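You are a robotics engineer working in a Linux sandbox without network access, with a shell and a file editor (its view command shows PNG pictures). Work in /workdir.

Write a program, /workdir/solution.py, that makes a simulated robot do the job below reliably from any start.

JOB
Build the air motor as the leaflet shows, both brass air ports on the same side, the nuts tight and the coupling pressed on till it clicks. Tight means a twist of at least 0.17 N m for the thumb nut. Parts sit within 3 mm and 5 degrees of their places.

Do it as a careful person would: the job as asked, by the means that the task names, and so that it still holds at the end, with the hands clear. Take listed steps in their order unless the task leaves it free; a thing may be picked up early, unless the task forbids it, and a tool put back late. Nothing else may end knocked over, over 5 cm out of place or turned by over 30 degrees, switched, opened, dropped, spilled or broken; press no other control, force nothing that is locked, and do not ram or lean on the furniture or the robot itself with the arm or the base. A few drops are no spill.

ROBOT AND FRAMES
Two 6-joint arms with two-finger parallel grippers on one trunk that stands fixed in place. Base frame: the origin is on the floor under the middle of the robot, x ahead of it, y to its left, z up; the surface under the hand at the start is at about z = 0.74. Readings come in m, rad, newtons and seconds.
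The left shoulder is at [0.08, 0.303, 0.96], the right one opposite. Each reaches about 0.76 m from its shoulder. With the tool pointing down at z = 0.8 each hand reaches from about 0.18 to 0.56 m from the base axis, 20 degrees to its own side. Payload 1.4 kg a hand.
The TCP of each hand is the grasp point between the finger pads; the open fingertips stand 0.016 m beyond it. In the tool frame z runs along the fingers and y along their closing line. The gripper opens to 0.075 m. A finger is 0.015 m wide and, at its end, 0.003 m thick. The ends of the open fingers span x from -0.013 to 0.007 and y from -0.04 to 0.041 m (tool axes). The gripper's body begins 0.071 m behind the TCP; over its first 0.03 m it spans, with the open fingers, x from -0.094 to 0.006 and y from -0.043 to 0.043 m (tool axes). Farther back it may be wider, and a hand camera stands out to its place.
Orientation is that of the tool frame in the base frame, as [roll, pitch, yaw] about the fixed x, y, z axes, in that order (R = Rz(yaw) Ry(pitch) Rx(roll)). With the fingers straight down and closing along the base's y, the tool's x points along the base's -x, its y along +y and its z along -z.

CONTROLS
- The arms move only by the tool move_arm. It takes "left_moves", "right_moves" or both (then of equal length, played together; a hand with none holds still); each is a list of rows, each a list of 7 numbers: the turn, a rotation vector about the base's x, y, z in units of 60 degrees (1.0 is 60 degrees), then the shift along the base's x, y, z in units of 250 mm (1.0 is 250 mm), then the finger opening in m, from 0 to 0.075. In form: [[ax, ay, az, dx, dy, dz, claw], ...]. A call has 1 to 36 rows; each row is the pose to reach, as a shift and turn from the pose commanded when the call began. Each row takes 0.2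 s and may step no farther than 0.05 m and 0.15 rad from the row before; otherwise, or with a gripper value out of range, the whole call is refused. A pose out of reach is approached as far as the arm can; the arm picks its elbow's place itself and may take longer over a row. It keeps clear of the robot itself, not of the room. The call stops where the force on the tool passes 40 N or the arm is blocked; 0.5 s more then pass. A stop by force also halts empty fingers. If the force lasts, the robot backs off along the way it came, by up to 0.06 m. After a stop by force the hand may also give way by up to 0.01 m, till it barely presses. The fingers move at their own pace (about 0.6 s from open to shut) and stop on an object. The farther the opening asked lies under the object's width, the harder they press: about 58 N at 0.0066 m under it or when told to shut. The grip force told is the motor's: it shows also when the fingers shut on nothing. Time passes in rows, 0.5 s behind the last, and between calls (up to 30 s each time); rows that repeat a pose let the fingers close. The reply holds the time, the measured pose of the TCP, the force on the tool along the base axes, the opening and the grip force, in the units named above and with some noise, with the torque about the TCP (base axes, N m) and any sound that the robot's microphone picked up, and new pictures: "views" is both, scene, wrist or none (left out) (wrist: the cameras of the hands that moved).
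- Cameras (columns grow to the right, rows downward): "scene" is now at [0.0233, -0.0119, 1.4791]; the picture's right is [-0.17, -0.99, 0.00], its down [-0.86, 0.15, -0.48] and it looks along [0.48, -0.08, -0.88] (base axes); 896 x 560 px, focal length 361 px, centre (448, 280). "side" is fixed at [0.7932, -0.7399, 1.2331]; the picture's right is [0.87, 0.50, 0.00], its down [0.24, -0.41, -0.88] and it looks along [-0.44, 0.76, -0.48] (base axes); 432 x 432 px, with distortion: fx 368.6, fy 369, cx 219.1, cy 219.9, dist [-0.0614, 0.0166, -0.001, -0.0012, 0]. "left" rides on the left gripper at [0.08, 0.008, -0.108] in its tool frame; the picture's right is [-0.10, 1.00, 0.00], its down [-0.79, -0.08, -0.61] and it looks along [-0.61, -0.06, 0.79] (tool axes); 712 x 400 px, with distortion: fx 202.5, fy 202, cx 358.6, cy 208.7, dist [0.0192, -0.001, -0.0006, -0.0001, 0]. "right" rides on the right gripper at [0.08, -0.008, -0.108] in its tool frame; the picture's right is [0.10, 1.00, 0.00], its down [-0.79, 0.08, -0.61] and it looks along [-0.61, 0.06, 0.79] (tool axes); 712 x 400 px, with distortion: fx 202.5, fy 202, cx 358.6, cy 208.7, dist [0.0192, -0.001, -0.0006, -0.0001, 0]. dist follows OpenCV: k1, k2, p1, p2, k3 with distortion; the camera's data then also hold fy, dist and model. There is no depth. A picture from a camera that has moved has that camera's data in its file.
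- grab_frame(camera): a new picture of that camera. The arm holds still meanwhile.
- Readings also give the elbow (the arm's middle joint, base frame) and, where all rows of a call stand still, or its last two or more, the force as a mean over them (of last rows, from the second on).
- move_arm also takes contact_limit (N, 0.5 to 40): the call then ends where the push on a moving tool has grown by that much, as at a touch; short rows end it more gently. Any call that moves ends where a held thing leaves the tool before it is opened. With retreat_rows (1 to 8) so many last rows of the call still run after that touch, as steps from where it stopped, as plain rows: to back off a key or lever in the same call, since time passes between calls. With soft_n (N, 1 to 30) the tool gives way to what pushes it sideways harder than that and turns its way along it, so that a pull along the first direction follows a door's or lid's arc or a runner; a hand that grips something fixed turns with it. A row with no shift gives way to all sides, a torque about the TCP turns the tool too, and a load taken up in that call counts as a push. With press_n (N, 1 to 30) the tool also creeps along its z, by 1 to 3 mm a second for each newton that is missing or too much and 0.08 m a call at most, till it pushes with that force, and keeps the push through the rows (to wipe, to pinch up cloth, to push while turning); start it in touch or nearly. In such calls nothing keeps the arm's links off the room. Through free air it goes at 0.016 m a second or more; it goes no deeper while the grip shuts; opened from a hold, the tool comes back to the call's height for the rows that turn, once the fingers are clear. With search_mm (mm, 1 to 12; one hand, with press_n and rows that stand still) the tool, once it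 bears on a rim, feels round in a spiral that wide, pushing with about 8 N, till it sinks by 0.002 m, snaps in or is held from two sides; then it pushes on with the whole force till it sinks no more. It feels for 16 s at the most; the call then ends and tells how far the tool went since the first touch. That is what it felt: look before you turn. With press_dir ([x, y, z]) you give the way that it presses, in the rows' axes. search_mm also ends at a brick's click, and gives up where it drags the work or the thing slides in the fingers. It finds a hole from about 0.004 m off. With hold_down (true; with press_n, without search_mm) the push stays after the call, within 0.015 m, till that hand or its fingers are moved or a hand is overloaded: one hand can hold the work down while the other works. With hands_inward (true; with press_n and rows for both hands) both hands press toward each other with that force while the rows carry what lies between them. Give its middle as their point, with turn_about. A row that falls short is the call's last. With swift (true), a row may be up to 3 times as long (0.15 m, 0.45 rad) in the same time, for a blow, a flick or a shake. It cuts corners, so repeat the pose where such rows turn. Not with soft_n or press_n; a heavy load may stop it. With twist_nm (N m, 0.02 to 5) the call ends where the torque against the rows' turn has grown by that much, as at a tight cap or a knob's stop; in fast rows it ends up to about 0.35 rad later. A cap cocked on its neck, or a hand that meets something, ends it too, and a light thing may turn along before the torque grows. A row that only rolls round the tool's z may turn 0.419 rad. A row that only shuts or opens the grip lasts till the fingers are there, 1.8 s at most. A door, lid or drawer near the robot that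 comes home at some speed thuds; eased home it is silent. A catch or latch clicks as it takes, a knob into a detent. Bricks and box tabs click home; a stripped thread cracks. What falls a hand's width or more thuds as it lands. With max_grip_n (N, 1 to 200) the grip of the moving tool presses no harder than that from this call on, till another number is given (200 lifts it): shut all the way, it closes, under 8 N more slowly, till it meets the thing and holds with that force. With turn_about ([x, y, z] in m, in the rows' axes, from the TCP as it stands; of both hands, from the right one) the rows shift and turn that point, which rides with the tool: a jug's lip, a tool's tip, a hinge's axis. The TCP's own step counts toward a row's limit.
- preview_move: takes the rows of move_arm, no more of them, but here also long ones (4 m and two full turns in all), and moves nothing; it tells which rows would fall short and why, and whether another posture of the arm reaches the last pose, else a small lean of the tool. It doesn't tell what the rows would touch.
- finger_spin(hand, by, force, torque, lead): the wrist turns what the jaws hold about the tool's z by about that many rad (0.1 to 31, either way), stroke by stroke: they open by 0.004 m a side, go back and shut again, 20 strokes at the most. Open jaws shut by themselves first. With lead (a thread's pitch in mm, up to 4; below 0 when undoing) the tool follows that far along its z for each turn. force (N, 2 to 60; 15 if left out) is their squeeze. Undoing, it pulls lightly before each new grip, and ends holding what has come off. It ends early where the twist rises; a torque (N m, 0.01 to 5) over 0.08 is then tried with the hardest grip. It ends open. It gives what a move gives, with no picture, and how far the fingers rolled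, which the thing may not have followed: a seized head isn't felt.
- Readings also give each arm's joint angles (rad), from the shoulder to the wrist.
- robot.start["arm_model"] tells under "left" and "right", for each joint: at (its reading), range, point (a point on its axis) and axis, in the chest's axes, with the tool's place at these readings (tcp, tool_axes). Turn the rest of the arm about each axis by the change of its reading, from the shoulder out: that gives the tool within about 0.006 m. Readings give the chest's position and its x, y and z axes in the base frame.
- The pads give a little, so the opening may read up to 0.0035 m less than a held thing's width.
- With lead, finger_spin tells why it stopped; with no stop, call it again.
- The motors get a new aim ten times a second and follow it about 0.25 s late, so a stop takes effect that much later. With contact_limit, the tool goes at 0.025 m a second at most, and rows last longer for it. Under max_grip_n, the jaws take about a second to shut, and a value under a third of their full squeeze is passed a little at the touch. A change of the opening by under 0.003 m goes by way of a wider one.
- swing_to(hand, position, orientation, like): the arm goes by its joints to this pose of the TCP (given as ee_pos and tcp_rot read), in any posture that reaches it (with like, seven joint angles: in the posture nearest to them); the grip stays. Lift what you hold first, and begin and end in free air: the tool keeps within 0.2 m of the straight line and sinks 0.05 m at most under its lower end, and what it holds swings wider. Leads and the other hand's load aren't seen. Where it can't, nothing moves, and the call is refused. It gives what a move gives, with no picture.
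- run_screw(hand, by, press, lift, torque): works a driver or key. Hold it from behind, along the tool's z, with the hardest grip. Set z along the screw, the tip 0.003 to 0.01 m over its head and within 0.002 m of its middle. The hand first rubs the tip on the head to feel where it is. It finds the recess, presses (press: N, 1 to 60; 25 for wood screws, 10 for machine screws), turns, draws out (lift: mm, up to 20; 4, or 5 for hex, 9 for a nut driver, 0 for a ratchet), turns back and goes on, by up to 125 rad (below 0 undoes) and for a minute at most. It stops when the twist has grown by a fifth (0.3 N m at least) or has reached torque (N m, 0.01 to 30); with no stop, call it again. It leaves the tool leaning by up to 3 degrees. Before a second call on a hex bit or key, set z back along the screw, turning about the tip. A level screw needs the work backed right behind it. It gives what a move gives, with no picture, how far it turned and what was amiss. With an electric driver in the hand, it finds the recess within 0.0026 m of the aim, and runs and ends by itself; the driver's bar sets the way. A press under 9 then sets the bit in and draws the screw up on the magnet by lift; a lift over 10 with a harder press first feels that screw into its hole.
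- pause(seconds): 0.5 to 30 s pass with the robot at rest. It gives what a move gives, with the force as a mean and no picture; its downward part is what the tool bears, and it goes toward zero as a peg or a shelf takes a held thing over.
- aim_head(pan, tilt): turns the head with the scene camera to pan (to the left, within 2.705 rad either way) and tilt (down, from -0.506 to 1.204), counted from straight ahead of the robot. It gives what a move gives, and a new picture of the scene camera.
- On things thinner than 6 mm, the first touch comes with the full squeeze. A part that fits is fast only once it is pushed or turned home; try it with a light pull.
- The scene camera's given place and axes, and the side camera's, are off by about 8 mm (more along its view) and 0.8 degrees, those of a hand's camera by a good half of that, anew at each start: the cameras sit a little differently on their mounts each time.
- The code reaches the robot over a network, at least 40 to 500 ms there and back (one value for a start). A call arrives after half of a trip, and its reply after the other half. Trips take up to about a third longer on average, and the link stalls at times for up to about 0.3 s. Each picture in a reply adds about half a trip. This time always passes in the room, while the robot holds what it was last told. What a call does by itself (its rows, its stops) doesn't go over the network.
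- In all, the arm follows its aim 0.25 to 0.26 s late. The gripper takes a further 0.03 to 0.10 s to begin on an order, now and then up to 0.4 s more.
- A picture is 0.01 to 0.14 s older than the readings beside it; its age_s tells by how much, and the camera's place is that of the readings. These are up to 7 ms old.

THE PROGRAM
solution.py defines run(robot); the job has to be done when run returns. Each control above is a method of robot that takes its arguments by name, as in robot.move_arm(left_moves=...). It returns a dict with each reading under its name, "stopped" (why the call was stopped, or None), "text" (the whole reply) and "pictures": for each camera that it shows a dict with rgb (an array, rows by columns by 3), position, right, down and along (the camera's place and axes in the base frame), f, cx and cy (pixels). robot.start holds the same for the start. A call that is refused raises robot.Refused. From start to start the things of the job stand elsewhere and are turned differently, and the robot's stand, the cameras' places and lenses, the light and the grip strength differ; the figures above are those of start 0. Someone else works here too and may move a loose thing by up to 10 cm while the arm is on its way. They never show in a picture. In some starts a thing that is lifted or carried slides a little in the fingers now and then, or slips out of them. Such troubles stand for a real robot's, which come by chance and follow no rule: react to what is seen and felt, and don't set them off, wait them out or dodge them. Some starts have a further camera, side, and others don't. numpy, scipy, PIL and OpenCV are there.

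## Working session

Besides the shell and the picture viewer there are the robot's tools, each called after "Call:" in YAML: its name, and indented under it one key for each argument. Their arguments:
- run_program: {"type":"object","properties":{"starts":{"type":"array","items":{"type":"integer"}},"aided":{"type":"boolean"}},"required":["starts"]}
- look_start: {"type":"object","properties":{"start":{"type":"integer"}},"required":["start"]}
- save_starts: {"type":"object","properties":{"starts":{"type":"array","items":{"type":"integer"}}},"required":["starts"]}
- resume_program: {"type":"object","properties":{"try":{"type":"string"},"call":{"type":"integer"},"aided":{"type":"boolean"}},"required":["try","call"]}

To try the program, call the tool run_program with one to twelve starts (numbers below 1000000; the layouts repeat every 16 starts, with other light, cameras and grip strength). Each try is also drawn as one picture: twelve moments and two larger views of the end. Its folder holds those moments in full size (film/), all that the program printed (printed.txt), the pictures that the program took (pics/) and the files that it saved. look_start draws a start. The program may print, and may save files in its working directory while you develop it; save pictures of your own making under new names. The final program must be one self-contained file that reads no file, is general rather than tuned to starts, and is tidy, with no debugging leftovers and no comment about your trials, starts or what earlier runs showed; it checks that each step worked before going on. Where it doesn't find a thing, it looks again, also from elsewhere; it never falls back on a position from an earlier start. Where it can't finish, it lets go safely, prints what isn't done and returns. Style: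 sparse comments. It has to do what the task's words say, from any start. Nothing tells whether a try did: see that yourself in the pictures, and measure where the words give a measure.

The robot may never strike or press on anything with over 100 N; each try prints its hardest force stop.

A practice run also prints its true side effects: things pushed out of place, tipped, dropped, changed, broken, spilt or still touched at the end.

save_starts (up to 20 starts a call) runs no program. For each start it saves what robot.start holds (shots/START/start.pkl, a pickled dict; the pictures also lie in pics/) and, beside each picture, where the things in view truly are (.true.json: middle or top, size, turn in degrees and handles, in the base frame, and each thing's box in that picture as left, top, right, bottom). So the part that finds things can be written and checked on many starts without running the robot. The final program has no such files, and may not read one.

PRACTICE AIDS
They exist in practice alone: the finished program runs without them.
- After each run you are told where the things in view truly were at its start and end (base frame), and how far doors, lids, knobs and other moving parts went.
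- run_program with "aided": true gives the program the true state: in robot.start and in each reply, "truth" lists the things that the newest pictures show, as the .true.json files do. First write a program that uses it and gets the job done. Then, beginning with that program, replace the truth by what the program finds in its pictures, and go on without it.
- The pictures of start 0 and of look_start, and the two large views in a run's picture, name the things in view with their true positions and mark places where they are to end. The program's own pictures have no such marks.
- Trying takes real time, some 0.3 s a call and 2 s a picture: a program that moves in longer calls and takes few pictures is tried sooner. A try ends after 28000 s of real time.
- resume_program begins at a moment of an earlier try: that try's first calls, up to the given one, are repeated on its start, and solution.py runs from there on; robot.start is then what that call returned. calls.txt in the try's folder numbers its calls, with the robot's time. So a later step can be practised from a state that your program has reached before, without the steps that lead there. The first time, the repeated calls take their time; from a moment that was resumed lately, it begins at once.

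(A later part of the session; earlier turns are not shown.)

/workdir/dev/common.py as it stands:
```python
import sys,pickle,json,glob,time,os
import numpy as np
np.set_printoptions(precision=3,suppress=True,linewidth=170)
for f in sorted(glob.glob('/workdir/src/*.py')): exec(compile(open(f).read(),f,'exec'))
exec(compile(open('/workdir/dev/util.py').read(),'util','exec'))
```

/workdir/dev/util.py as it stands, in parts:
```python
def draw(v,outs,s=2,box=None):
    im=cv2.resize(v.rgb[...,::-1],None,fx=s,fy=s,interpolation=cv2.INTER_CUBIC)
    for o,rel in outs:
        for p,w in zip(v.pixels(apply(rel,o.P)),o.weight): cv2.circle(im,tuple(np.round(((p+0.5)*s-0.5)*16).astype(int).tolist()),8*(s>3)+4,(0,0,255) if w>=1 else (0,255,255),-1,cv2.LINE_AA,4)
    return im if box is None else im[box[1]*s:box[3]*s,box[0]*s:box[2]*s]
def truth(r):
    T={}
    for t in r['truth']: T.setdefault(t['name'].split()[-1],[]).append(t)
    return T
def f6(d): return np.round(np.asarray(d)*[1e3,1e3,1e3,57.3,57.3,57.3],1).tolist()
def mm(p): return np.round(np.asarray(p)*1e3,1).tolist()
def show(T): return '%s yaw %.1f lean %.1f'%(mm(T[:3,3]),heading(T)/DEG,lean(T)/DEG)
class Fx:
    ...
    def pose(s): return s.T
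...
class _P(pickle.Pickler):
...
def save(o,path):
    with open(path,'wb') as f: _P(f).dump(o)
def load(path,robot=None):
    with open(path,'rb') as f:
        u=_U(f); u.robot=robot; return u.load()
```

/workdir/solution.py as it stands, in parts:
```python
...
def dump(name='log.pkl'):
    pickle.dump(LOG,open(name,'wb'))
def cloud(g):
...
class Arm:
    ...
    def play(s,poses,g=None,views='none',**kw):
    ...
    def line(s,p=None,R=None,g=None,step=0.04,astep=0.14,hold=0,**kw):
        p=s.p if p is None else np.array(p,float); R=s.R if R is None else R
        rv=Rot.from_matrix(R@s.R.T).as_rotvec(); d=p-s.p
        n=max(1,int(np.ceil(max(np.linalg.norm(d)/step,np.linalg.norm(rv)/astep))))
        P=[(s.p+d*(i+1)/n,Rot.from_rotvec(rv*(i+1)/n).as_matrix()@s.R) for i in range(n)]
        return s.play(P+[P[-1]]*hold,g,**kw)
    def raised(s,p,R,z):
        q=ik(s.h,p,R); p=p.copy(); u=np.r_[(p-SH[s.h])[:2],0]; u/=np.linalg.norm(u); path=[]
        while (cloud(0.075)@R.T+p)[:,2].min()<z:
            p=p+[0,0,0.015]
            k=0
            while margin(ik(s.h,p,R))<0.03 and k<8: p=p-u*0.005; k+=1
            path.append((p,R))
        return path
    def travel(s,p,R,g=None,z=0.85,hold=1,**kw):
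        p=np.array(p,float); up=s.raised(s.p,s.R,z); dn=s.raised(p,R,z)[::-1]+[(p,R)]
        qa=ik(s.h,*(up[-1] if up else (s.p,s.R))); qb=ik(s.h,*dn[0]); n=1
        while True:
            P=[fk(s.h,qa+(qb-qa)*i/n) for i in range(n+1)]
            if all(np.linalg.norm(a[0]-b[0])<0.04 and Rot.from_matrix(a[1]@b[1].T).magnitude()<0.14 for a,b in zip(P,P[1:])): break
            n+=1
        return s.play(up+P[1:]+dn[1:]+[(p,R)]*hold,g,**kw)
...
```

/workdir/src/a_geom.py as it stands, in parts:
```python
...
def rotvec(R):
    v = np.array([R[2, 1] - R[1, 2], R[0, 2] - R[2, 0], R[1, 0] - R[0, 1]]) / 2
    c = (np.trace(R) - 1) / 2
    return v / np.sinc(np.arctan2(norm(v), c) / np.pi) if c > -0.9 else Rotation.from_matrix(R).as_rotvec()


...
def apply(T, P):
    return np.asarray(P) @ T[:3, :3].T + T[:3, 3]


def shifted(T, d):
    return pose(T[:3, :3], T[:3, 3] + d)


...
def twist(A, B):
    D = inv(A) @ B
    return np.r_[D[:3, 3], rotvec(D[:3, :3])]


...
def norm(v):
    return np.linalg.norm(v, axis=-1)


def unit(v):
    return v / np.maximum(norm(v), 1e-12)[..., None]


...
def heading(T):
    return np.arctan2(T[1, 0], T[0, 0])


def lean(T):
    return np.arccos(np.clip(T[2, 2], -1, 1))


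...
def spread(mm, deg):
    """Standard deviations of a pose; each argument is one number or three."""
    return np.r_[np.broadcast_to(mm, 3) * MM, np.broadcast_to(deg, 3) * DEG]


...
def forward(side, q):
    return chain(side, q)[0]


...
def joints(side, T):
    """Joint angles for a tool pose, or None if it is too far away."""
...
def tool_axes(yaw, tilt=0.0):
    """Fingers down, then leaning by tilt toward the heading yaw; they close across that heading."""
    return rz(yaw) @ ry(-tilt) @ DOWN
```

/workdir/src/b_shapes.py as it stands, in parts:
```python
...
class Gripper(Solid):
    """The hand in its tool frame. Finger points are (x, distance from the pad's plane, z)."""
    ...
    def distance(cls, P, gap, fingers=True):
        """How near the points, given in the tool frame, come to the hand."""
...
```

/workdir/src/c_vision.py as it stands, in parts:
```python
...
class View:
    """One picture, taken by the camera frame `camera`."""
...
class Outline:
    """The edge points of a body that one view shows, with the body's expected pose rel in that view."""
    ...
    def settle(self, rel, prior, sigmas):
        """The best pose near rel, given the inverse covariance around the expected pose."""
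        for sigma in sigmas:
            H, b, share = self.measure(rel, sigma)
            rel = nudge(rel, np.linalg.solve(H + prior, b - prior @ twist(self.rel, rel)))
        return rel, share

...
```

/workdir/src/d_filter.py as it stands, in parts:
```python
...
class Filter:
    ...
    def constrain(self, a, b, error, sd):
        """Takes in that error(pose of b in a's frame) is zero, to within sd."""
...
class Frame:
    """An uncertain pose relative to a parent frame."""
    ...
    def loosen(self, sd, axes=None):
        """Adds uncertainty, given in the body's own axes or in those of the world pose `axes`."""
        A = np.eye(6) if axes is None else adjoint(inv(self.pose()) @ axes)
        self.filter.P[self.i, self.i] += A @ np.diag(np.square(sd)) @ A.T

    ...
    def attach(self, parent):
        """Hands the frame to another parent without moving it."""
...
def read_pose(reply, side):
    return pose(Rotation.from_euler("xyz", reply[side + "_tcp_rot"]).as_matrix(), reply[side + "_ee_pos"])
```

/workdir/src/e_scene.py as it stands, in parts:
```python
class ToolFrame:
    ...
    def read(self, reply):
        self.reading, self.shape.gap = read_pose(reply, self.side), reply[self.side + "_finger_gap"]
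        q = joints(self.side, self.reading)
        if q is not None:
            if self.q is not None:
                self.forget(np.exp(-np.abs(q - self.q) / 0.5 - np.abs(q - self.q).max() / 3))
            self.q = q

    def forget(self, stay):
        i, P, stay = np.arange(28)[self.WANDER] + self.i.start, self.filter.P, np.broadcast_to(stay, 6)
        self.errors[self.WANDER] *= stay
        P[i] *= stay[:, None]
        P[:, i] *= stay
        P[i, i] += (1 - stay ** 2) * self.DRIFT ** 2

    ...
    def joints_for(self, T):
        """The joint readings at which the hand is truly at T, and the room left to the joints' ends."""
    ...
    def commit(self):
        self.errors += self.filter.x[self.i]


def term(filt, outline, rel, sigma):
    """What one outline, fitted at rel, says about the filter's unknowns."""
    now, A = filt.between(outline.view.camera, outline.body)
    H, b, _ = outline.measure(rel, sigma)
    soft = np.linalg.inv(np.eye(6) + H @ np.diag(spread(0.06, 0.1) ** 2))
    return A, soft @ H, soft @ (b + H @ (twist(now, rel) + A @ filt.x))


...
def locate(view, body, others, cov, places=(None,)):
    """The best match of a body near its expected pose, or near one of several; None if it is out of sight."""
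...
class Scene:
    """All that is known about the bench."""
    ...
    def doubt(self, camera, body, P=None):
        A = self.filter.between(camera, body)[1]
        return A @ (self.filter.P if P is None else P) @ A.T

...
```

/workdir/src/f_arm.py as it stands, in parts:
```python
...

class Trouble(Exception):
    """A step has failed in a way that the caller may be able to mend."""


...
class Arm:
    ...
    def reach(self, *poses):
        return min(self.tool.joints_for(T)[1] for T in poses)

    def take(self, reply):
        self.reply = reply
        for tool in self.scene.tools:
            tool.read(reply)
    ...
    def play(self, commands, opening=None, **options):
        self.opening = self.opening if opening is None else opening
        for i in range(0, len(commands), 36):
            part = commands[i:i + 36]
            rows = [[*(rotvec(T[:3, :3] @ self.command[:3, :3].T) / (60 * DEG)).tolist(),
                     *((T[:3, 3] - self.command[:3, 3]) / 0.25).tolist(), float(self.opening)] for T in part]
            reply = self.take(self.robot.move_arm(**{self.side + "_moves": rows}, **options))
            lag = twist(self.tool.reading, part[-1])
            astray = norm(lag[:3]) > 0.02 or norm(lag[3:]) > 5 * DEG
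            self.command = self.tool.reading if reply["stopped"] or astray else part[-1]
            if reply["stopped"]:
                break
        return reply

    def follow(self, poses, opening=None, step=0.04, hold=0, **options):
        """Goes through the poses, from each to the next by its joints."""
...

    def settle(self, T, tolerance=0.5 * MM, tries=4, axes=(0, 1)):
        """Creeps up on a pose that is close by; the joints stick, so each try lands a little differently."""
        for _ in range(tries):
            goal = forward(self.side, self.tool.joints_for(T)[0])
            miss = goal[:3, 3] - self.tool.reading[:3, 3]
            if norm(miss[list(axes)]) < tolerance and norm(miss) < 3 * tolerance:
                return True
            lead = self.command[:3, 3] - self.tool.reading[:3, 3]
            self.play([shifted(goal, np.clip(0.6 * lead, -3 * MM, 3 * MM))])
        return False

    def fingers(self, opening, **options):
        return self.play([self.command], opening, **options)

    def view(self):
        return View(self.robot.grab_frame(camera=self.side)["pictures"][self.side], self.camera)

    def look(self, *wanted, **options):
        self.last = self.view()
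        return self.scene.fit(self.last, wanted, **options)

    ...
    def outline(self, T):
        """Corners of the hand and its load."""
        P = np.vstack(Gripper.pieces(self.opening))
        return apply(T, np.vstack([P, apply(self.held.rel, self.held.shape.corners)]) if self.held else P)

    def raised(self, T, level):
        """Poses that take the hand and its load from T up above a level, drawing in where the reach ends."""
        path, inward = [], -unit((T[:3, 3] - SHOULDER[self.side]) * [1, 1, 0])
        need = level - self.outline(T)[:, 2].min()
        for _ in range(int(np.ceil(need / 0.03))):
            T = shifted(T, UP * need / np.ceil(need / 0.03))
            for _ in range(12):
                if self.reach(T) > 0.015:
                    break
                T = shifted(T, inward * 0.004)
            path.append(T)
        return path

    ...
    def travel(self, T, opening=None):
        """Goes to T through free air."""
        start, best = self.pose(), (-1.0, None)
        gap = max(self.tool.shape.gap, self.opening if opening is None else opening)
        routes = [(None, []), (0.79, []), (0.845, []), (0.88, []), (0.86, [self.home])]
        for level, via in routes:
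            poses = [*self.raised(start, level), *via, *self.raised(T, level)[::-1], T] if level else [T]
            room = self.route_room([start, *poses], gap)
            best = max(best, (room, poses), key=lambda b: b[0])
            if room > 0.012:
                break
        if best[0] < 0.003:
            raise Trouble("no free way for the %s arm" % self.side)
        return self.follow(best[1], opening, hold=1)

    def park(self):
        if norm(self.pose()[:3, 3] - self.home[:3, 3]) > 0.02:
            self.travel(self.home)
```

```bash
cd /workdir; cat > src/g_grasp.py <<'E'
# ---------------------------------------------------------------- choosing a grip

class Grip:
    """Where a part is gripped: how low the fingertips reach on it, its width there, and from which headings."""

    def __init__(self, tip, width, turns=None, steepest=60, out=0.0):
        self.tip, self.width, self.steepest, self.out = tip * MM, width * MM, steepest * DEG, out * MM
        self.turns = None if turns is None else np.array([t + k for t in turns for k in (0, 180)]) * DEG
        self.wide, self.narrow = min(0.075, self.width + 0.022), self.width + 0.008

    def tool(self, turn, tilt):
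        """The tool's pose in the part's frame."""
        R = tool_axes(turn, tilt)
        pad = np.array([4 * MM * np.clip(tilt / (30 * DEG), -1, 1), 0, 0.016])
        return pose(R, [0, 0, self.tip] - R @ pad)


GRIPS = {"base": Grip(5, 54, (-33, 33)), "cylinder": Grip(16, 54, (-33, 33)), "plate": Grip(2.5, 54, (-30, 0, 30)),
         "rotor": Grip(55, 10), "bearing": Grip(3.5, 26), "vane": Grip(27, 3, (0,)), "nut": Grip(15, 24),
         "coupling": Grip(10, 22)}
TILTS = np.array([0, 10, 20, 30, 38, 45, 50, 55, 60, -15]) * DEG
AROUND = np.arange(-180, 180, 15) * DEG


def strain(arm, T, gap, points, rise, least=0.0025):
    """The cost of coming down to T from rise above it; infinite where that cannot be done."""
    room = arm.reach(T)
    if room < 0.03:
        return np.inf
    room = min(room, arm.reach(shifted(T, UP * rise)))
    if room < 0.03:
        return np.inf
    floor = min(apply(T, p)[:, 2].min() for p in Gripper.BODY) - TABLE - 0.006
    P = apply(inv(T), points)
    free = min(floor, *(Gripper.distance(P - h * T[2, :3], gap) for h in (0, 0.012, 0.03)))
    if free < least:
        return np.inf
    return 0.04 / room + 0.003 / (free - least + 0.001) + 0.1 * abs(arm.tool.joints_for(T)[0][5])


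class Plan:
    def __init__(self, cost, arm, thing, grip, hold, target):
        self.cost, self.arm, self.thing, self.grip, self.hold, self.target = cost, arm, thing, grip, hold, target


def plan_carry(scene, arms, thing, targets, rise, steepest, grip=None):
    """The best way to take a thing and bring it down to one of the targets, or None."""
    grip, here, best = grip or GRIPS[thing.name], thing.pose(), None
    points = [scene.cloud(T[:3, 3], 0.3, [thing]) for T in (here, targets[0])]
    own = thing.shape.skin[thing.shape.skin[:, 2] > grip.tip + 0.03]
    for arm in arms:
        for tilt in TILTS[np.abs(TILTS) <= steepest + 1e-6]:
            base = 1.5 * tilt ** 2 + 0.3 * (tilt < 0)
            if best and best.cost < base:
                continue
            ends = None
            for turn in AROUND if grip.turns is None else grip.turns:
                hold = grip.tool(turn, tilt)
                cost = base + strain(arm, here @ hold, grip.wide, points[0], 0.025)
                if cost == np.inf or Gripper.distance(apply(inv(hold), own), grip.wide, False) < 0.001:
                    continue
                if grip.turns is not None:
                    ends = [(strain(arm, T @ hold, grip.narrow, points[1], rise, -0.001), T @ hold) for T in targets]
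                elif ends is None:
                    ends = [T @ grip.tool(a, tilt) for T in targets for a in AROUND]
                    ends = [(strain(arm, T, grip.narrow, points[1], rise, -0.001), T) for T in ends]
                more, end = min(ends, key=lambda e: e[0])
                if cost + more < (best.cost if best else np.inf):
                    best = Plan(cost + more, arm, thing, grip, hold, end @ inv(hold))
    return best
E
cat > src/h_job.py <<'E'
# ---------------------------------------------------------------- the job

def note(*words):
    pass


class Job:
    def __init__(self, robot):
        self.robot, self.scene = robot, Scene()
        self.filter = self.scene.filter
        self.left, self.right = self.arms = [Arm(robot, self.scene, side) for side in SHOULDER]
        self.left.other, self.right.other = self.right, self.left
        self.world = Frame(self.filter, None, np.eye(4), np.zeros(6))
        for arm in self.arms:
            match = locate(View(robot.start["pictures"][arm.side], arm.camera), arm.tool, [],
                           self.scene.doubt(arm.camera, arm.tool))
            self.filter.commit([term(self.filter, match.outline, match.rel, 1)])

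    def pick(self, plan):
        arm, thing, grip = plan.arm, plan.thing, plan.grip
        arm.other.park()

        def goal(height=0.0):
            return shifted(thing.pose() @ plan.hold, UP * height)

        arm.travel(arm.raised(goal(), arm.outline(goal())[:, 2].min() + 0.045)[-1], grip.wide)
        if thing not in arm.look(thing):
            raise Trouble("the %s is not where it was" % thing.name)
        arm.line(goal(0.014))
        arm.look(thing)
        arm.line(goal())
        arm.settle(goal(), 0.8 * MM, axes=(0, 1, 2))
        arm.look(thing)
        gap = arm.fingers(0)[arm.side + "_finger_gap"]
        note("closed", gap, arm.reply[arm.side + "_finger_force"])
        self.clasp(arm, thing, grip)
        arm.follow(arm.raised(arm.pose(), arm.outline(arm.pose())[:, 2].min() + 0.025))
        arm.look(thing)

    def clasp(self, arm, thing, grip):
        thing.attach(arm.tool)
        arm.held = thing
        thing.loosen(spread([0.4, 2, 0.3], [2, 0.7, 2]), arm.pose())
        arm.tool.forget(0.7)
        point = [0, 0, grip.tip + 0.004]
        self.filter.constrain(arm.tool, thing, lambda T: [apply(T, point)[1], T[1, 2]], [0.2 * MM, 0.4 * DEG])
        if thing.name == "vane":
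            self.filter.constrain(arm.tool, thing, lambda T: T[1, 0], 0.3 * DEG)

    def tool_for(self, arm, target):
        return target @ inv(arm.held.rel)

    def release(self, arm, opening):
        thing, arm.held = arm.held, None
        thing.attach(self.world)
        arm.fingers(opening)
        arm.tool.forget(0.7)
        return thing

    def stand(self, thing, level=TABLE):
        """Takes in that a thing stands upright on a level."""
        thing.loosen(spread([1, 1, 3], [3, 3, 1.5]))
        self.filter.constrain(self.world, thing, lambda T: [T[2, 3] - level, T[2, 0], T[2, 1]], [0.05 * MM, 1e-3, 1e-3])

    def set_down(self, plan):
        arm, thing = plan.arm, plan.thing
        arm.travel(self.tool_for(arm, shifted(plan.target, UP * 0.015)))
        arm.look(thing)
        arm.line(self.tool_for(arm, shifted(plan.target, -UP * 0.001)), step=0.005)
        self.release(arm, plan.grip.wide)
        self.stand(thing)
        arm.line(shifted(arm.pose(), UP * 0.03))
        arm.look(thing)
E
cat > dev/hook.py <<'E'
# ---- dev hook
np.set_printoptions(precision=3,suppress=True,linewidth=170)
_log=open('dev.log','a',buffering=1)
class Spy:
    def __init__(s,robot,n=0): s.r=robot; s.n=n; s.start=robot.start; s.Refused=robot.Refused; s.clock=0; s.truth=None
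    def __getattr__(s,k):
        f=getattr(s.r,k)
        def g(**kw):
            r=f(**kw); s.n+=1; s.clock=r.get('clock',s.clock); s.truth=r.get('truth',s.truth)
            extra=[l for l in r['text'].split('\n') if not l.startswith(('left_','right_','clock','chest','head','left joints','right joints','truth'))]
            if k!='grab_frame' and (extra or r['stopped']): note('  <%s>'%k,r['stopped'],extra)
            return r
        return g
SPY=None
def note(*w): print('%4d %6.1f'%(SPY.n,SPY.clock),*w,file=_log)
_fit=Scene.fit
def _spyfit(s,view,wanted=(),**kw):
    snap=io.BytesIO(); _P(snap).dump((s,view,wanted,kw)); open('v%04d.pkl'%SPY.n,'wb').write(snap.getvalue()) if SNAP else 0
    t0=time.time(); before=view.camera.pose(); rel={t:inv(before)@t.pose() for t in wanted}; found=_fit(s,view,wanted,**kw); after=view.camera.pose()
    outs=[Outline(view,t,s.things+s.tools) for t in dict.fromkeys([*found,*wanted])]
    note('  look',getattr(view.camera.parent,'side','head')[0],'%.1fs'%(time.time()-t0),' '.join('%s%s %.2f/%.2f/%.0f'%(t.name[:4],'*'*(t in wanted),m.share,m.tint,m.surprise) for t,m in found.items()),'MISS' if set(wanted)-set(found) else '',*[t.name for t in wanted if t not in found],
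         *['| d%s %s'%(t.name[:3],f6(twist(rel[t],inv(after)@t.pose()))) for t in wanted[:1]])
    cv2.imwrite('o%04d.jpg'%SPY.n,draw(view,[(o,o.rel) for o in outs if len(o.P)]),[1,90])
    return found
Scene.fit=_spyfit
SNAP=True
def checkpoint(job,name=''):
    save(job,'ck%d.pkl'%SPY.n); note('CHECKPOINT',SPY.n,name)
def from_truth(job,T):
    sc=job.scene
    for n in 'base cylinder plate rotor nut coupling bearing vane'.split():
        for t in T.get(n,[]):
            Tt=pose(rz(t['yaw']*DEG),[*t['centre'][:2],t['foot_top_z'][0]])
            if n in('base','cylinder'): Tt=Tt@pose(None,[0,0.0015,0])
            sc.add(n,Tt,spread([0.6,0.6,0.05 if n not in('bearing','vane') else 0.3],[0.05,0.05,0.5 if SHAPES[n].period else 0.01] if n!='vane' else [1.5,1,1]))
    v=np.mean([t['centre'] for t in T['vane']],0); a=rz(T['vane'][0]['yaw']*DEG)
    sc.add('vane rack',pose(a,[*v[:2],0.74]),spread([1,1,0.05],[0.05,0.05,0.5]))
    b=np.mean([t['centre'] for t in T['bearing']],0)
    sc.add('bearing rack',pose(a,np.r_[b[:2],0.74]+a@[0,0.03,0]),spread([1,1,0.05],[0.05,0.05,0.5]))
    sc.walls=np.array([[0.71+0.6*z,y,0.74+z] for z in np.arange(0,0.27,0.02) for y in np.arange(-0.2,0.2,0.02)])
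def state(arm): 
    r=arm.reply; s=arm.side
    return 'read-cmd %s F %s Tq %s gap %.4f'%(mm(arm.tool.reading[:3,3]-arm.command[:3,3]),r[s+'_wrist_force'],r[s+'_torque'],r[s+'_finger_gap'])
def begin(robot,resume=None):
    global SPY
    SPY=Spy(robot,int(resume.split('ck')[-1][:-4]) if resume else 0)
    return load('/workdir/runs/'+resume,SPY) if resume else Job(SPY)
E
cat > dev/mk.sh <<'E'
#!/bin/bash
# usage: mk.sh experiment.py
cd /workdir; for f in src/*.py dev/util.py dev/hook.py "$@"; do cat $f; echo; echo; done > solution.py; python3 -m py_compile solution.py && echo built
E
chmod +x dev/mk.sh
cat > dev/t1.py <<'E'
def run(robot):
    job=begin(robot); sc=job.scene; from_truth(job,truth(robot.start))
    L,R=job.arms
    for a in job.arms:
        a.travel(pose(tool_axes(-0.5*np.sign(SHOULDER[a.side][1]),20*DEG),[0.42,0.6*SHOULDER[a.side][1],0.9])); a.look(extra=6); a.park()
    for tilt in(0,35):
        T=pose(tool_axes(40*DEG,tilt*DEG),[0.36,-0.08,0.8]); R.travel(T,0.02); R.look(extra=6)
        T=shifted(T,UP*(TABLE-R.outline(T)[:,2].min()))
        R.line(shifted(T,UP*0.004)); R.look(extra=6)
        for h in(3,2,1,0,-1,-2,-3,-4,-6,-8,-4,0,4):
            R.follow([shifted(T,UP*h*MM)]); note('h',h,state(R),'model',mm(R.pose()[:3,3]-T[:3,3]))
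            if h in(0,-4,-8,4):
                R.tool.forget(0.0); R.look(extra=6); note('   seen',f6(np.r_[R.pose()[:3,3]-T[:3,3],rotvec(R.pose()[:3,:3]@T[:3,:3].T)])); R.tool.errors[10:16]=0
        for lim in(2,4):
            R.line(shifted(T,UP*0.01)); r=R.line(shifted(T,-UP*0.008),step=0.002,contact_limit=lim); note('limit',lim,state(R),'model',mm(R.pose()[:3,3]-T[:3,3]))
            R.play([R.command]); note('  hold',state(R))
            R.line(shifted(T,UP*0.02)); note('  up',state(R))
    R.park()
    base=sc.all('base')[0]
    plan=plan_carry(sc,job.arms,base,[pose(rz(a*DEG),[0.33,-0.04,TABLE]) for a in(180,)],0.03,60*DEG)
    note('plan',plan.arm.side,plan.cost,show(base.pose()@plan.hold))
    job.pick(plan); note(state(plan.arm)); job.set_down(plan); note('base',show(base.pose()))
    checkpoint(job)
E
dev/mk.sh dev/t1.py
```

```text
built
```

Call:
run_program:
  starts: [12]
  aided: true

```text
start 12: the program crashed; ended at 82 s after 71 calls; force stops 0; side effects: none; picture: runs/005_start12/film.png
truly, at the start (base frame, m): motor base middle [0.499, 0.009, 0.781], turned -44.0 degrees; motor cylinder middle [0.289, 0.104, 0.76], turned 127.0 degrees; slotted rotor middle [0.39, 0.257, 0.779], turned -169.0 degrees; end plate middle [0.421, -0.207, 0.747], turned -56.0 degrees; ball bearing middle [0.525, 0.195, 0.77], turned -90.0 degrees; ball bearing middle [0.525, 0.146, 0.77], turned -91.0 degrees; fibre vane middle [0.52, -0.15, 0.765], turned 0.0 degrees; fibre vane middle [0.52, -0.19, 0.765], turned 0.0 degrees; fibre vane middle [0.52, -0.23, 0.765], turned 0.0 degrees; fibre vane middle [0.52, -0.27, 0.765], turned 0.0 degrees; thumb nut middle [0.587, -0.023, 0.753], turned 18.0 degrees; thumb nut middle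 [0.584, -0.184, 0.753], turned -39.0 degrees; drive coupling middle [0.397, 0.091, 0.756], turned 20.0 degrees
truly, at the end (base frame, m): motor base middle [0.499, 0.009, 0.781], turned -44.0 degrees; motor cylinder middle [0.289, 0.104, 0.76], turned 127.0 degrees; slotted rotor middle [0.39, 0.257, 0.779], turned -169.0 degrees; end plate middle [0.421, -0.207, 0.747], turned -56.0 degrees; ball bearing middle [0.525, 0.195, 0.77], turned -90.0 degrees; ball bearing middle [0.525, 0.146, 0.77], turned -91.0 degrees; fibre vane middle [0.52, -0.15, 0.765], turned 0.0 degrees; fibre vane middle [0.52, -0.19, 0.765], turned 0.0 degrees; fibre vane middle [0.52, -0.23, 0.765], turned 0.0 degrees; fibre vane middle [0.52, -0.27, 0.765], turned 0.0 degrees; thumb nut middle [0.587, -0.023, 0.753], turned 18.0 degrees; thumb nut middle [0.584, -0.184, 0.753], turned -39.0 degrees; drive coupling middle [0.397, 0.091, 0.756], turned 20.0 degrees; leaflet middle [0.768, 0.068, 0.873], turned -81.0 degrees
Traceback (most recent call last):
  File "solution.py", line 1300, in run
    job.pick(plan); note(state(plan.arm)); job.set_down(plan); note('base',show(base.pose()))
    ~~~~~~~~^^^^^^
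  File "solution.py", line 1150, in pick
    arm.line(goal(0.014))
    ~~~~~~~~^^^^^^^^^^^^^
  File "solution.py", line 954, in line
    return self.follow([blend(start, T, (i + 1) / n) for i in range(n)], opening, step=0.04, **options)
           ~~~~~~~~~~~^^^^^^^^^^^^^^^^^^^^^^^^^^^^^^^^^^^^^^^^^^^^^^^^^^^^^^^^^^^^^^^^^^^^^^^^^^^^^^^^^
  File "solution.py", line 938, in follow
    raise Trouble("a pose is out of reach")
<run_path>.Trouble: a pose is out of reach
```

```bash
cd /workdir; cut -c1-190 runs/005_start12/dev.log
```

```text
   2    2.2   look l 0.7s plat 0.83/0.85/1 bear 0.85/0.50/1 cyli 0.79/0.83/1 bear 0.79/0.50/0 coup 0.86/0.60/0 nut 0.86/0.56/0 
   5    7.7   look r 0.8s plat 0.86/0.93/4 cyli 0.90/0.91/1 bear 0.85/0.35/0 bear 0.84/0.43/0 coup 0.92/0.64/0 roto 0.86/0.28/1 
   8   14.9   look r 0.8s plat 0.82/0.96/0 cyli 0.95/0.91/2 nut 0.91/0.83/1 vane 0.84/0.34/1 vane 0.96/0.70/0 vane 0.96/0.67/0 
  10   17.3   look r 0.7s cyli 0.93/0.92/5 plat 0.74/0.97/4 nut 0.90/0.85/2 vane 0.87/0.32/0 vane 0.96/0.67/1 vane 0.96/0.56/0 
  11   19.3 h 3 read-cmd [0.4, 1.0, 1.5] F [0.8, 0.9, 2.0] Tq [-0.03, 0.06, 0.03] gap 0.0200 model [0.4, 1.0, 4.4]
  12   20.1 h 2 read-cmd [0.5, 0.9, 2.6] F [0.4, -0.4, 0.1] Tq [0.01, 0.02, 0.0] gap 0.0200 model [0.5, 0.9, 4.6]
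  13   21.1 h 1 read-cmd [0.8, 1.3, 2.5] F [0.0, -0.5, 1.0] Tq [-0.01, 0.01, 0.05] gap 0.0200 model [0.8, 1.3, 3.4]
  14   22.0 h 0 read-cmd [1.2, 0.1, 2.0] F [-5.9, -2.9, 2.8] Tq [0.0, -0.05, -0.06] gap 0.0200 model [1.2, 0.1, 2.0]
  15   22.0   look r 0.7s cyli 0.93/0.92/1 plat 0.71/0.97/1 nut 0.87/0.86/1 vane 0.86/0.33/0 vane 0.96/0.71/0 vane 0.96/0.63/0 
  15   22.0    seen [0.3, 0.7, 1.7, -0.0, 0.1, -0.0]
  16   23.9 h -1 read-cmd [0.6, 1.1, 2.4] F [0.8, -0.8, 0.2] Tq [-0.01, -0.01, -0.04] gap 0.0200 model [0.6, 1.1, 1.3]
  17   24.7 h -2 read-cmd [0.6, 0.7, 2.5] F [-0.6, 0.2, 0.7] Tq [0.0, 0.02, -0.01] gap 0.0200 model [0.6, 0.7, 0.4]
  18   25.6 h -3 read-cmd [0.3, 1.0, 3.1] F [-0.9, -0.4, 0.9] Tq [0.03, -0.02, -0.01] gap 0.0200 model [0.3, 1.0, 0.0]
  19   26.5 h -4 read-cmd [0.6, 0.9, 3.9] F [-0.4, 0.8, 2.7] Tq [-0.05, -0.01, 0.01] gap 0.0200 model [0.6, 0.9, -0.2]
  20   26.5   look r 0.7s cyli 0.93/0.92/0 plat 0.70/0.97/1 nut 0.92/0.86/0 vane 0.96/0.70/0 vane 0.96/0.58/0 vane 0.89/0.34/0 
  20   26.5    seen [0.7, 1.0, 0.4, 0.1, -0.1, -0.0]
  21   28.4 h -6 read-cmd [0.7, 0.9, 6.0] F [0.1, -0.2, 2.4] Tq [-0.02, 0.04, 0.03] gap 0.0200 model [0.7, 0.9, -0.1]
  22   29.3 h -8 read-cmd [0.8, 0.8, 7.7] F [-1.0, 0.7, 4.0] Tq [-0.02, 0.02, 0.02] gap 0.0200 model [0.8, 0.9, -0.3]
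  23   29.3   look r 0.8s cyli 0.93/0.92/0 plat 0.70/0.97/1 nut 0.90/0.86/0 vane 0.96/0.69/0 vane 0.95/0.57/0 vane 0.89/0.34/0 
  23   29.3    seen [0.8, 0.9, 0.4, 0.1, -0.1, -0.0]
  24   31.2 h -4 read-cmd [0.9, 0.8, 4.4] F [0.5, 0.1, 1.2] Tq [-0.01, 0.03, -0.02] gap 0.0200 model [0.8, 0.8, 0.4]
  25   31.2   look r 0.6s cyli 0.93/0.92/0 plat 0.70/0.97/1 nut 0.91/0.86/0 vane 0.96/0.70/0 vane 0.95/0.57/0 vane 0.88/0.34/0 
  25   31.2    seen [0.8, 0.9, 0.4, 0.1, -0.1, -0.0]
  26   33.1 h 0 read-cmd [0.7, 0.7, 0.7] F [0.5, 0.8, 0.5] Tq [-0.04, 0.02, 0.04] gap 0.0200 model [0.6, 0.6, 0.7]
  27   33.1   look r 0.8s cyli 0.93/0.92/0 plat 0.72/0.97/1 nut 0.91/0.86/0 vane 0.96/0.70/0 vane 0.96/0.62/0 vane 0.88/0.34/0 
  27   33.1    seen [0.7, 0.8, 0.4, 0.1, -0.1, 0.0]
  28   35.1 h 4 read-cmd [-0.7, -0.3, -2.6] F [1.6, 1.3, -1.5] Tq [0.01, 0.01, -0.02] gap 0.0200 model [-0.7, -0.3, 1.5]
  29   35.1   look r 0.6s cyli 0.93/0.92/0 plat 0.74/0.97/1 nut 0.91/0.85/0 vane 0.96/0.67/0 vane 0.89/0.34/0 vane 0.96/0.55/0 
  29   35.1    seen [-0.7, -0.3, 0.9, -0.1, 0.3, 0.0]
  31   38.0   <move_arm> stopped in row 2 (right hand): the force on the tool changed by as much as was asked; the commanded pose now lies on the row's line, as far along as the tool got ["s
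  31   38.0 limit 2 read-cmd [0.0, 0.0, 0.0] F [0.5, -0.1, 0.1] Tq [0.0, -0.03, -0.04] gap 0.0200 model [-2.0, -1.6, 6.7]
  32   38.8   hold read-cmd [0.1, 0.1, -0.1] F [-1.1, -0.3, 0.1] Tq [0.04, -0.02, -0.01] gap 0.0200
  33   39.7   up read-cmd [-0.9, -1.5, -2.8] F [0.0, 1.4, -2.6] Tq [0.02, -0.06, -0.07] gap 0.0200
  35   41.7   <move_arm> stopped in row 2 (right hand): the force on the tool changed by as much as was asked; the commanded pose now lies on the row's line, as far along as the tool got ["s
  35   41.7 limit 4 read-cmd [0.0, 0.0, 0.0] F [-3.5, -3.9, 0.4] Tq [0.06, -0.02, 0.01] gap 0.0200 model [1.9, 1.6, 13.3]
  36   42.6   hold read-cmd [0.3, -0.2, 0.2] F [-0.8, 0.3, 0.5] Tq [-0.01, 0.0, -0.03] gap 0.0200
  37   43.4   up read-cmd [-0.3, -0.4, -3.2] F [-0.2, -1.1, -0.4] Tq [0.03, -0.01, 0.03] gap 0.0200
  39   45.4   look r 0.6s cyli 0.95/0.91/1 plat 0.81/0.97/1 coup 0.92/0.65/0 nut 0.88/0.73/1 nut 0.88/0.67/0 roto 0.88/0.22/0 
  41   47.4   look r 0.7s cyli 0.86/0.90/3 plat 0.91/0.93/9 coup 0.82/0.66/0 nut 0.82/0.66/0 nut 0.86/0.59/0 roto 0.86/0.30/1 
  42   49.3 h 3 read-cmd [0.6, 0.7, 0.4] F [-0.7, 0.0, 1.8] Tq [-0.01, 0.02, 0.0] gap 0.0200 model [0.6, 0.7, 3.3]
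  43   50.2 h 2 read-cmd [0.6, 0.7, 1.4] F [0.1, 0.0, 1.1] Tq [-0.01, 0.0, -0.01] gap 0.0200 model [0.6, 0.7, 3.3]
  44   51.1 h 1 read-cmd [0.7, 0.5, 1.3] F [-1.2, -0.7, 1.2] Tq [0.0, 0.05, -0.01] gap 0.0200 model [0.7, 0.5, 2.2]
  45   51.9 h 0 read-cmd [0.6, 1.1, 1.3] F [-0.2, -0.1, 2.0] Tq [-0.04, 0.06, 0.05] gap 0.0200 model [0.6, 1.1, 1.2]
  46   51.9   look r 0.7s cyli 0.87/0.91/1 plat 0.92/0.87/1 coup 0.91/0.66/0 nut 0.85/0.57/0 nut 0.77/0.65/0 roto 0.89/0.34/0 
  46   51.9    seen [0.7, 1.1, 0.8, 0.3, -0.2, -0.1]
  47   53.8 h -1 read-cmd [1.1, 0.8, 2.0] F [0.3, 1.1, 2.3] Tq [0.0, 0.03, -0.01] gap 0.0200 model [1.1, 0.9, 0.9]
  48   54.7 h -2 read-cmd [1.0, 0.9, 2.9] F [-1.6, -0.4, 2.3] Tq [-0.03, 0.12, 0.01] gap 0.0200 model [1.0, 1.0, 0.8]
  49   55.6 h -3 read-cmd [1.0, 0.9, 3.7] F [-1.3, -0.6, 4.3] Tq [-0.08, 0.1, 0.01] gap 0.0200 model [1.0, 1.0, 0.6]
  50   56.5 h -4 read-cmd [1.1, 0.9, 4.6] F [-1.4, -1.0, 6.1] Tq [-0.06, 0.14, 0.05] gap 0.0200 model [1.0, 1.0, 0.5]
  51   56.5   look r 0.9s cyli 0.87/0.92/1 plat 0.92/0.87/1 coup 0.92/0.66/0 nut 0.85/0.56/0 roto 0.90/0.34/0 nut 0.78/0.66/0 
  51   56.5    seen [0.9, 1.0, 0.7, 0.4, -0.3, -0.1]
  52   58.5 h -6 read-cmd [0.9, 0.8, 6.5] F [-2.8, -1.5, 9.4] Tq [-0.08, 0.18, 0.03] gap 0.0200 model [0.9, 0.9, 0.3]
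  53   59.4 h -8 read-cmd [0.8, 0.8, 8.2] F [-4.3, -2.9, 12.4] Tq [-0.11, 0.23, 0.06] gap 0.0200 model [0.8, 1.0, 0.0]
  54   59.4   look r 0.8s cyli 0.88/0.91/2 plat 0.93/0.87/1 coup 0.88/0.65/0 nut 0.86/0.56/0 roto 0.91/0.36/0 nut 0.83/0.66/0 
  54   59.4    seen [0.8, 1.1, 0.7, 0.4, -0.4, -0.1]
  55   61.4 h -4 read-cmd [0.9, 0.8, 4.9] F [-2.3, -1.6, 6.5] Tq [-0.11, 0.11, 0.0] gap 0.0200 model [1.0, 0.9, 0.7]
  56   61.4   look r 0.8s cyli 0.89/0.91/1 plat 0.93/0.87/0 coup 0.89/0.65/0 nut 0.85/0.56/0 roto 0.91/0.34/0 nut 0.84/0.66/0 
  56   61.4    seen [0.7, 1.0, 0.7, 0.4, -0.4, -0.1]
  57   63.5 h 0 read-cmd [1.3, 0.5, 1.1] F [-4.4, -2.7, 1.4] Tq [0.06, -0.06, -0.07] gap 0.0200 model [1.3, 0.6, 1.0]
  58   63.5   look r 0.8s cyli 0.89/0.91/1 plat 0.92/0.88/0 coup 0.93/0.66/0 nut 0.85/0.57/0 roto 0.90/0.37/1 nut 0.79/0.64/0 
  58   63.5    seen [0.8, 0.9, 0.7, 0.3, -0.2, -0.1]
  59   65.5 h 4 read-cmd [-0.6, -0.1, -2.5] F [0.2, 0.7, -2.4] Tq [0.07, -0.05, 0.0] gap 0.0200 model [-0.6, -0.2, 1.6]
  60   65.5   look r 0.7s cyli 0.89/0.92/1 plat 0.92/0.89/1 coup 0.83/0.66/0 nut 0.90/0.57/0 roto 0.92/0.36/0 nut 0.86/0.62/0 
  60   65.5    seen [-0.7, -0.3, 0.7, -0.2, 0.4, -0.1]
  62   68.5   <move_arm> stopped in row 2 (right hand): the force on the tool changed by as much as was asked; the commanded pose now lies on the row's line, as far along as the tool got ["s
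  62   68.5 limit 2 read-cmd [0.0, 0.0, 0.0] F [0.3, -0.2, 0.9] Tq [0.0, -0.03, 0.03] gap 0.0200 model [-0.6, -0.6, 7.5]
  63   69.3   hold read-cmd [0.0, 0.0, 0.0] F [-0.5, 0.5, -0.7] Tq [-0.01, -0.03, 0.05] gap 0.0200
  64   70.2   up read-cmd [-0.1, -0.6, -1.5] F [0.2, -0.6, -2.2] Tq [0.05, 0.03, 0.04] gap 0.0200
  66   72.3   <move_arm> stopped in row 2 (right hand): the force on the tool changed by as much as was asked; the commanded pose now lies on the row's line, as far along as the tool got ["s
  66   72.3 limit 4 read-cmd [0.0, 0.0, 0.0] F [-0.6, -0.2, -1.1] Tq [-0.02, -0.03, 0.03] gap 0.0200 model [1.3, 0.8, 12.6]
  67   73.1   hold read-cmd [0.0, 0.0, 0.0] F [-0.3, 0.3, -0.4] Tq [0.02, -0.03, 0.0] gap 0.0200
  68   74.0   up read-cmd [0.5, 0.2, -0.4] F [1.3, -0.2, -2.1] Tq [0.02, -0.05, 0.01] gap 0.0200
  69   77.2 plan right 0.88274349708537 [500.4, 8.7, 761.0] yaw -77.0 lean 170.0
  71   81.5   look r 0.5s base* 0.73/0.44/11 nut 0.78/0.90/1 bear 0.93/0.25/1  | dbas [1.7, 3.6, -1.5, -0.3, -0.0, -0.1]
```

```bash
cd /workdir; grep -m1 'limit 2' -B1 runs/005_start12/dev.log | head -1; python3 - <<'E'
exec(open('/workdir/dev/common.py').read())
for run in('003_start12','004_start12','002_start0'):
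  L=pickle.load(open(f'runs/{run}/log.pkl','rb')); prev={h:joints(h,read_pose(L[0],h)) for h in SHOULDER}; D={h:[] for h in SHOULDER}
  for l in L:
    if l['kind']!='move': continue
    h=l['hand']; c=joints(h,pose(l['cR'],l['cp'])); q=joints(h,read_pose(l,h))
    if c is not None and q is not None and q[2]>0.7: D[h].append((q-prev[h],c-q))
    prev[h]=q
  for h in D:
    if len(D[h])<5: continue
    mv=np.array([d[0] for d in D[h]])/DEG; lag=np.array([d[1] for d in D[h]])/DEG
    print(run,h)
    for j in range(6):
        print('  ',j,*['%s n%d %.2f±%.2f'%(n,m.sum(),lag[m,j].mean(),lag[m,j].std()) for n,m in(('big+',mv[:,j]>2),('big-',mv[:,j]<-2),('sm+',(mv[:,j]>0.08)&(mv[:,j]<2)),('sm-',(mv[:,j]<-0.08)&(mv[:,j]>-2)),('still',abs(mv[:,j])<0.08)) if m.sum()>1])
E
```

```text
  31   38.0   <move_arm> stopped in row 2 (right hand): the force on the tool changed by as much as was asked; the commanded pose now lies on the row's line, as far along as the tool got ["stopped in row 2 (right hand): the force on the tool changed by as much as was asked; the commanded pose now lies on the row's line, as far along as the tool got"]
003_start12 left
   0 big+ n14 0.16±0.07 big- n9 -0.03±0.10
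   1 big+ n10 0.35±0.18 big- n12 0.12±0.29 sm+ n2 0.32±0.11 sm- n2 0.21±0.01
   2 big+ n13 0.22±0.20 big- n10 -0.07±0.23 sm- n2 -0.13±0.04
   3 big+ n14 -0.05±0.26 big- n11 -0.31±0.19
   4 big+ n7 0.09±0.09 big- n14 -0.13±0.16 sm+ n2 -0.25±0.20 still n2 0.11±0.02
   5 big+ n9 0.04±0.08 big- n16 -0.22±0.16
003_start12 right
   0 big+ n7 0.05±0.08 big- n5 -0.07±0.05 sm- n2 -0.16±0.06
   1 big+ n5 0.34±0.12 big- n7 0.24±0.32 sm- n3 0.27±0.08
   2 big+ n8 0.20±0.30 big- n6 0.21±0.29
   3 big+ n8 -0.22±0.23 big- n7 -0.09±0.14
   4 big+ n4 0.22±0.19 big- n8 -0.13±0.12 sm+ n2 -0.06±0.11
   5 big+ n6 0.12±0.17 big- n9 -0.05±0.08
004_start12 left
   0 big- n3 -0.14±0.11 sm+ n10 0.04±0.10 sm- n6 0.09±0.10 still n42 0.02±0.12
   1 big+ n3 0.14±0.06 sm+ n5 -0.07±0.10 still n52 -0.05±0.17
   2 big+ n2 0.42±0.06 sm+ n5 0.08±0.21 sm- n10 0.06±0.15 still n44 0.08±0.18
   3 big- n3 -0.24±0.15 sm+ n9 -0.14±0.08 sm- n10 -0.01±0.18 still n39 -0.11±0.16
   4 sm+ n3 -0.15±0.26 sm- n2 0.12±0.03 still n55 -0.02±0.13
   5 big- n2 -0.05±0.09 sm+ n6 -0.17±0.12 sm- n6 -0.00±0.19 still n47 -0.15±0.13
004_start12 right
   0 big+ n4 0.14±0.11 big- n2 0.08±0.21
   1 big+ n3 0.21±0.11 big- n4 -0.49±0.39
   2 big+ n5 0.37±0.56 big- n2 -0.31±0.05
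   3 big- n3 -0.21±0.48 sm- n3 0.16±0.34
   4 sm- n2 0.09±0.13 still n5 -0.05±0.04
   5 big+ n4 2.14±0.11 big- n3 1.19±1.07
002_start0 right
   0 big+ n9 0.15±0.14 big- n3 -0.16±0.07 sm+ n3 -9.67±13.43 still n7 0.02±0.10
   1 big+ n6 0.32±0.22 big- n11 3.35±8.49 still n4 0.01±0.00
   2 big+ n9 -4.68±9.25 big- n8 -0.94±1.72 still n4 -0.01±0.00
   3 big+ n7 0.48±0.78 big- n9 1.36±2.14 sm- n2 0.07±0.01 still n4 -0.00±0.00
   4 sm+ n4 -0.20±0.15 sm- n6 0.14±0.08 still n13 0.05±0.10
   5 big+ n7 0.64±0.71 big- n5 -0.05±0.22 sm+ n2 0.17±0.12 sm- n3 -11.10±15.82 still n6 0.39±0.65
```

```bash
cd /workdir; python3 - <<'E'
s=open('src/f_arm.py').read()
s=s.replace('''            lag = twist(self.tool.reading, part[-1])
            astray = norm(lag[:3]) > 0.02 or norm(lag[3:]) > 5 * DEG
            self.command = self.tool.reading if reply["stopped"] or astray else part[-1]
''','''            self.command = self.tool.reading if reply["stopped"] else part[-1]
''')
s=s.replace('''        return self.follow(best[1], opening, hold=1)
''','''        self.follow(best[1], opening, hold=1)
        lag = twist(self.tool.reading, self.command)
        if norm(lag[:3]) > 0.008 or norm(lag[3:]) > 1.2 * DEG:
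            self.command = self.tool.reading
''')
s=s.replace('''    def settle(self, T, tolerance=0.5 * MM, tries=4, axes=(0, 1)):
        """Creeps up on a pose that is close by; the joints stick, so each try lands a little differently."""
        for _ in range(tries):
            goal = forward(self.side, self.tool.joints_for(T)[0])
            miss = goal[:3, 3] - self.tool.reading[:3, 3]
            if norm(miss[list(axes)]) < tolerance and norm(miss) < 3 * tolerance:
                return True
            lead = self.command[:3, 3] - self.tool.reading[:3, 3]
            self.play([shifted(goal, np.clip(0.6 * lead, -3 * MM, 3 * MM))])
        return False
''','''    def lead(self):
        """How far the command lies beyond the hand."""
        return self.command[:3, 3] - self.tool.reading[:3, 3]

    def settle(self, T, tolerance=0.8 * MM, tries=4):
        """Creeps up on a pose that is close by. The joints stick, so the command has to lead."""
        for _ in range(tries):
            miss = T[:3, 3] - self.pose()[:3, 3]
            if norm(miss / tolerance) < 1 and norm(twist(self.pose(), T)[3:]) < 0.7 * DEG:
                return True
            lead = self.lead()
            lead = np.where((lead * miss < 0) & (np.abs(miss) > tolerance), -0.3 * lead, lead)
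            self.follow([shifted(T, np.clip(lead, -LEAD, LEAD))])
        return norm((T[:3, 3] - self.pose()[:3, 3]) / tolerance) < 1
''')
s=s.replace('''class Trouble(''','''LEAD = np.array([2.5, 2.5, 3.5]) * MM


class Trouble(''')
s=s.replace('''        return min(self.tool.joints_for(T)[1] for T in poses)
''','''        return min(self.tool.joints_for(T)[1] for T in poses)

    def outward(self, T):
        return unit((T[:3, 3] - SHOULDER[self.side]) * [1, 1, 0])
''')
s=s.replace("path, inward = [], -unit((T[:3, 3] - SHOULDER[self.side]) * [1, 1, 0])","path, inward = [], -self.outward(T)")
open('src/f_arm.py','w').write(s)
s=open('src/g_grasp.py').read()
s=s.replace('''    room = min(room, arm.reach(shifted(T, UP * rise)))
    if room < 0.03:''','''    room = min(room, arm.reach(shifted(T, UP * rise)))
    if room < 0.03 or arm.reach(shifted(T, 0.01 * arm.outward(T))) < 0:''')
open('src/g_grasp.py','w').write(s)
s=open('src/h_job.py').read()
s=s.replace("arm.settle(goal(), 0.8 * MM, axes=(0, 1, 2))","arm.settle(goal())")
open('src/h_job.py','w').write(s)
s=open('dev/hook.py').read()
s=s.replace("note('  <%s>'%k,r['stopped'],extra)","note('  <%s>'%k,extra)")
open('dev/hook.py','w').write(s)
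E
cat > dev/tlib.py <<'E'
def off(job,thing,seat): 
    return inv(seat)@thing.pose()
def lift_to(job,arm,seatf,h,o=(0,0)):
    """tool pose with held part at height h over the seat, keeping yaw for round parts"""
    s=seatf(); th=arm.held
    per=th.shape.period; a=heading(inv(s)@th.pose())
    s=s@pose(rz(a if per==0 else round(a/per)*per))
    return job.tool_for(arm,shifted(s,[o[0],o[1],h]))
def probe(job,arm,seatf,entry,offs,wanted,push=0.008):
    th=arm.held
    for o in offs:
        o=np.array(o)*MM
        arm.line(lift_to(job,arm,seatf,entry+0.006,o)); arm.look(th,*wanted)
        arm.line(lift_to(job,arm,seatf,entry+0.0005,o)); arm.settle(lift_to(job,arm,seatf,entry+0.0015,o),np.array([0.3,0.3,1])*MM,6); arm.look(th,*wanted)
        note('PROBE',mm(o),'before',mm(th.pose()[:3,3]-seatf()[:3,3]),'lean %.1f'%(lean(th.pose())/DEG),state(arm)); b0=wanted[0].pose()
        c=arm.command
        arm.play([shifted(c,-UP*push*k/4) for k in(1,2,3,4)])
        note('   after',mm(th.pose()[:3,3]-seatf()[:3,3]),state(arm))
        wanted[0].loosen(spread([1,1,0],[0,0,1])); th.loosen(spread(0.3,1.5)); arm.look(th,*wanted)
        note('   seen',mm(th.pose()[:3,3]-seatf()[:3,3]),'lean %.1f'%(lean(th.pose())/DEG),'base moved',f6(twist(b0,wanted[0].pose())))
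E
cat > dev/t2.py <<'E'
def run(robot):
    job=begin(robot); sc=job.scene; from_truth(job,truth(robot.start))
    L,R=job.arms
    for a in job.arms:
        a.travel(pose(tool_axes(-0.5*np.sign(SHOULDER[a.side][1]),20*DEG),[0.42,0.6*SHOULDER[a.side][1],0.9])); a.look(extra=6); a.park()
    base=sc.all('base')[0]
    plan=plan_carry(sc,job.arms,base,[pose(rz(a*DEG),[0.33,-0.04,TABLE]) for a in(90,)],0.03,60*DEG)
    note('plan',plan.arm.side,plan.cost,show(base.pose()@plan.hold))
    job.pick(plan); note(state(plan.arm)); job.set_down(plan); note('base',show(base.pose()))
    checkpoint(job)
    b=sc.all('bearing')[0]; seatf=lambda:base.pose()@pose(None,[0,0,0.008])
    plan=plan_carry(sc,job.arms,b,[seatf()],0.08,30*DEG); arm=plan.arm
    note('plan',plan.arm.side,plan.cost,show(b.pose()@plan.hold))
    job.pick(plan); note(state(arm))
    arm.travel(job.tool_for(arm,shifted(plan.target,UP*0.085))); arm.look(b,base)
    arm.line(lift_to(job,arm,seatf,0.025)); arm.look(b,base)
    checkpoint(job)
    probe(job,arm,seatf,0.008,[(0,0),(0.7,0),(0,0.7),(-1.2,0),(0,-1.2),(2,0),(0,2),(0,0)],[base])
    job.release(arm,0.036); b.loosen(spread([1,1,3],[3,3,0])); arm.line(shifted(arm.pose(),UP*0.02)); arm.look(b,base); note('final',show(inv(base.pose())@b.pose()))
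    checkpoint(job)
E
dev/mk.sh dev/tlib.py dev/t2.py
```

```text
built
```

Call:
run_program:
  starts: [12]
  aided: true

```text
start 12: the program crashed; ended at 34 s after 22 calls; force stops 0; side effects: none; picture: runs/006_start12/film.png
truly, at the start (base frame, m): motor base middle [0.499, 0.009, 0.781], turned -44.0 degrees; motor cylinder middle [0.289, 0.104, 0.76], turned 127.0 degrees; slotted rotor middle [0.39, 0.257, 0.779], turned -169.0 degrees; end plate middle [0.421, -0.207, 0.747], turned -56.0 degrees; ball bearing middle [0.525, 0.195, 0.77], turned -90.0 degrees; ball bearing middle [0.525, 0.146, 0.77], turned -91.0 degrees; fibre vane middle [0.52, -0.15, 0.765], turned 0.0 degrees; fibre vane middle [0.52, -0.19, 0.765], turned 0.0 degrees; fibre vane middle [0.52, -0.23, 0.765], turned 0.0 degrees; fibre vane middle [0.52, -0.27, 0.765], turned 0.0 degrees; thumb nut middle [0.587, -0.023, 0.753], turned 18.0 degrees; thumb nut middle [0.584, -0.184, 0.753], turned -39.0 degrees; drive coupling middle [0.397, 0.091, 0.756], turned 20.0 degrees
truly, at the end (base frame, m): motor base middle [0.333, -0.043, 0.781], turned 90.0 degrees; motor cylinder middle [0.289, 0.104, 0.76], turned 127.0 degrees; slotted rotor middle [0.39, 0.257, 0.779], turned -169.0 degrees; end plate middle [0.421, -0.207, 0.747], turned -56.0 degrees; ball bearing middle [0.525, 0.195, 0.77], turned -90.0 degrees; ball bearing middle [0.525, 0.146, 0.77], turned -91.0 degrees; fibre vane middle [0.52, -0.15, 0.765], turned 0.0 degrees; fibre vane middle [0.52, -0.19, 0.765], turned 0.0 degrees; fibre vane middle [0.52, -0.23, 0.765], turned 0.0 degrees; fibre vane middle [0.52, -0.27, 0.765], turned 0.0 degrees; thumb nut middle [0.587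, -0.023, 0.753], turned 18.0 degrees; thumb nut middle [0.584, -0.184, 0.753], turned -39.0 degrees; drive coupling middle [0.397, 0.091, 0.756], turned 20.0 degrees; leaflet middle [0.768, 0.068, 0.873], turned -81.0 degrees
Traceback (most recent call last):
  File "solution.py", line 1323, in run
    plan=plan_carry(sc,job.arms,b,[seatf()],0.08,30*DEG); arm=plan.arm
                                                              ^^^^^^^^
AttributeError: 'NoneType' object has no attribute 'arm'
```

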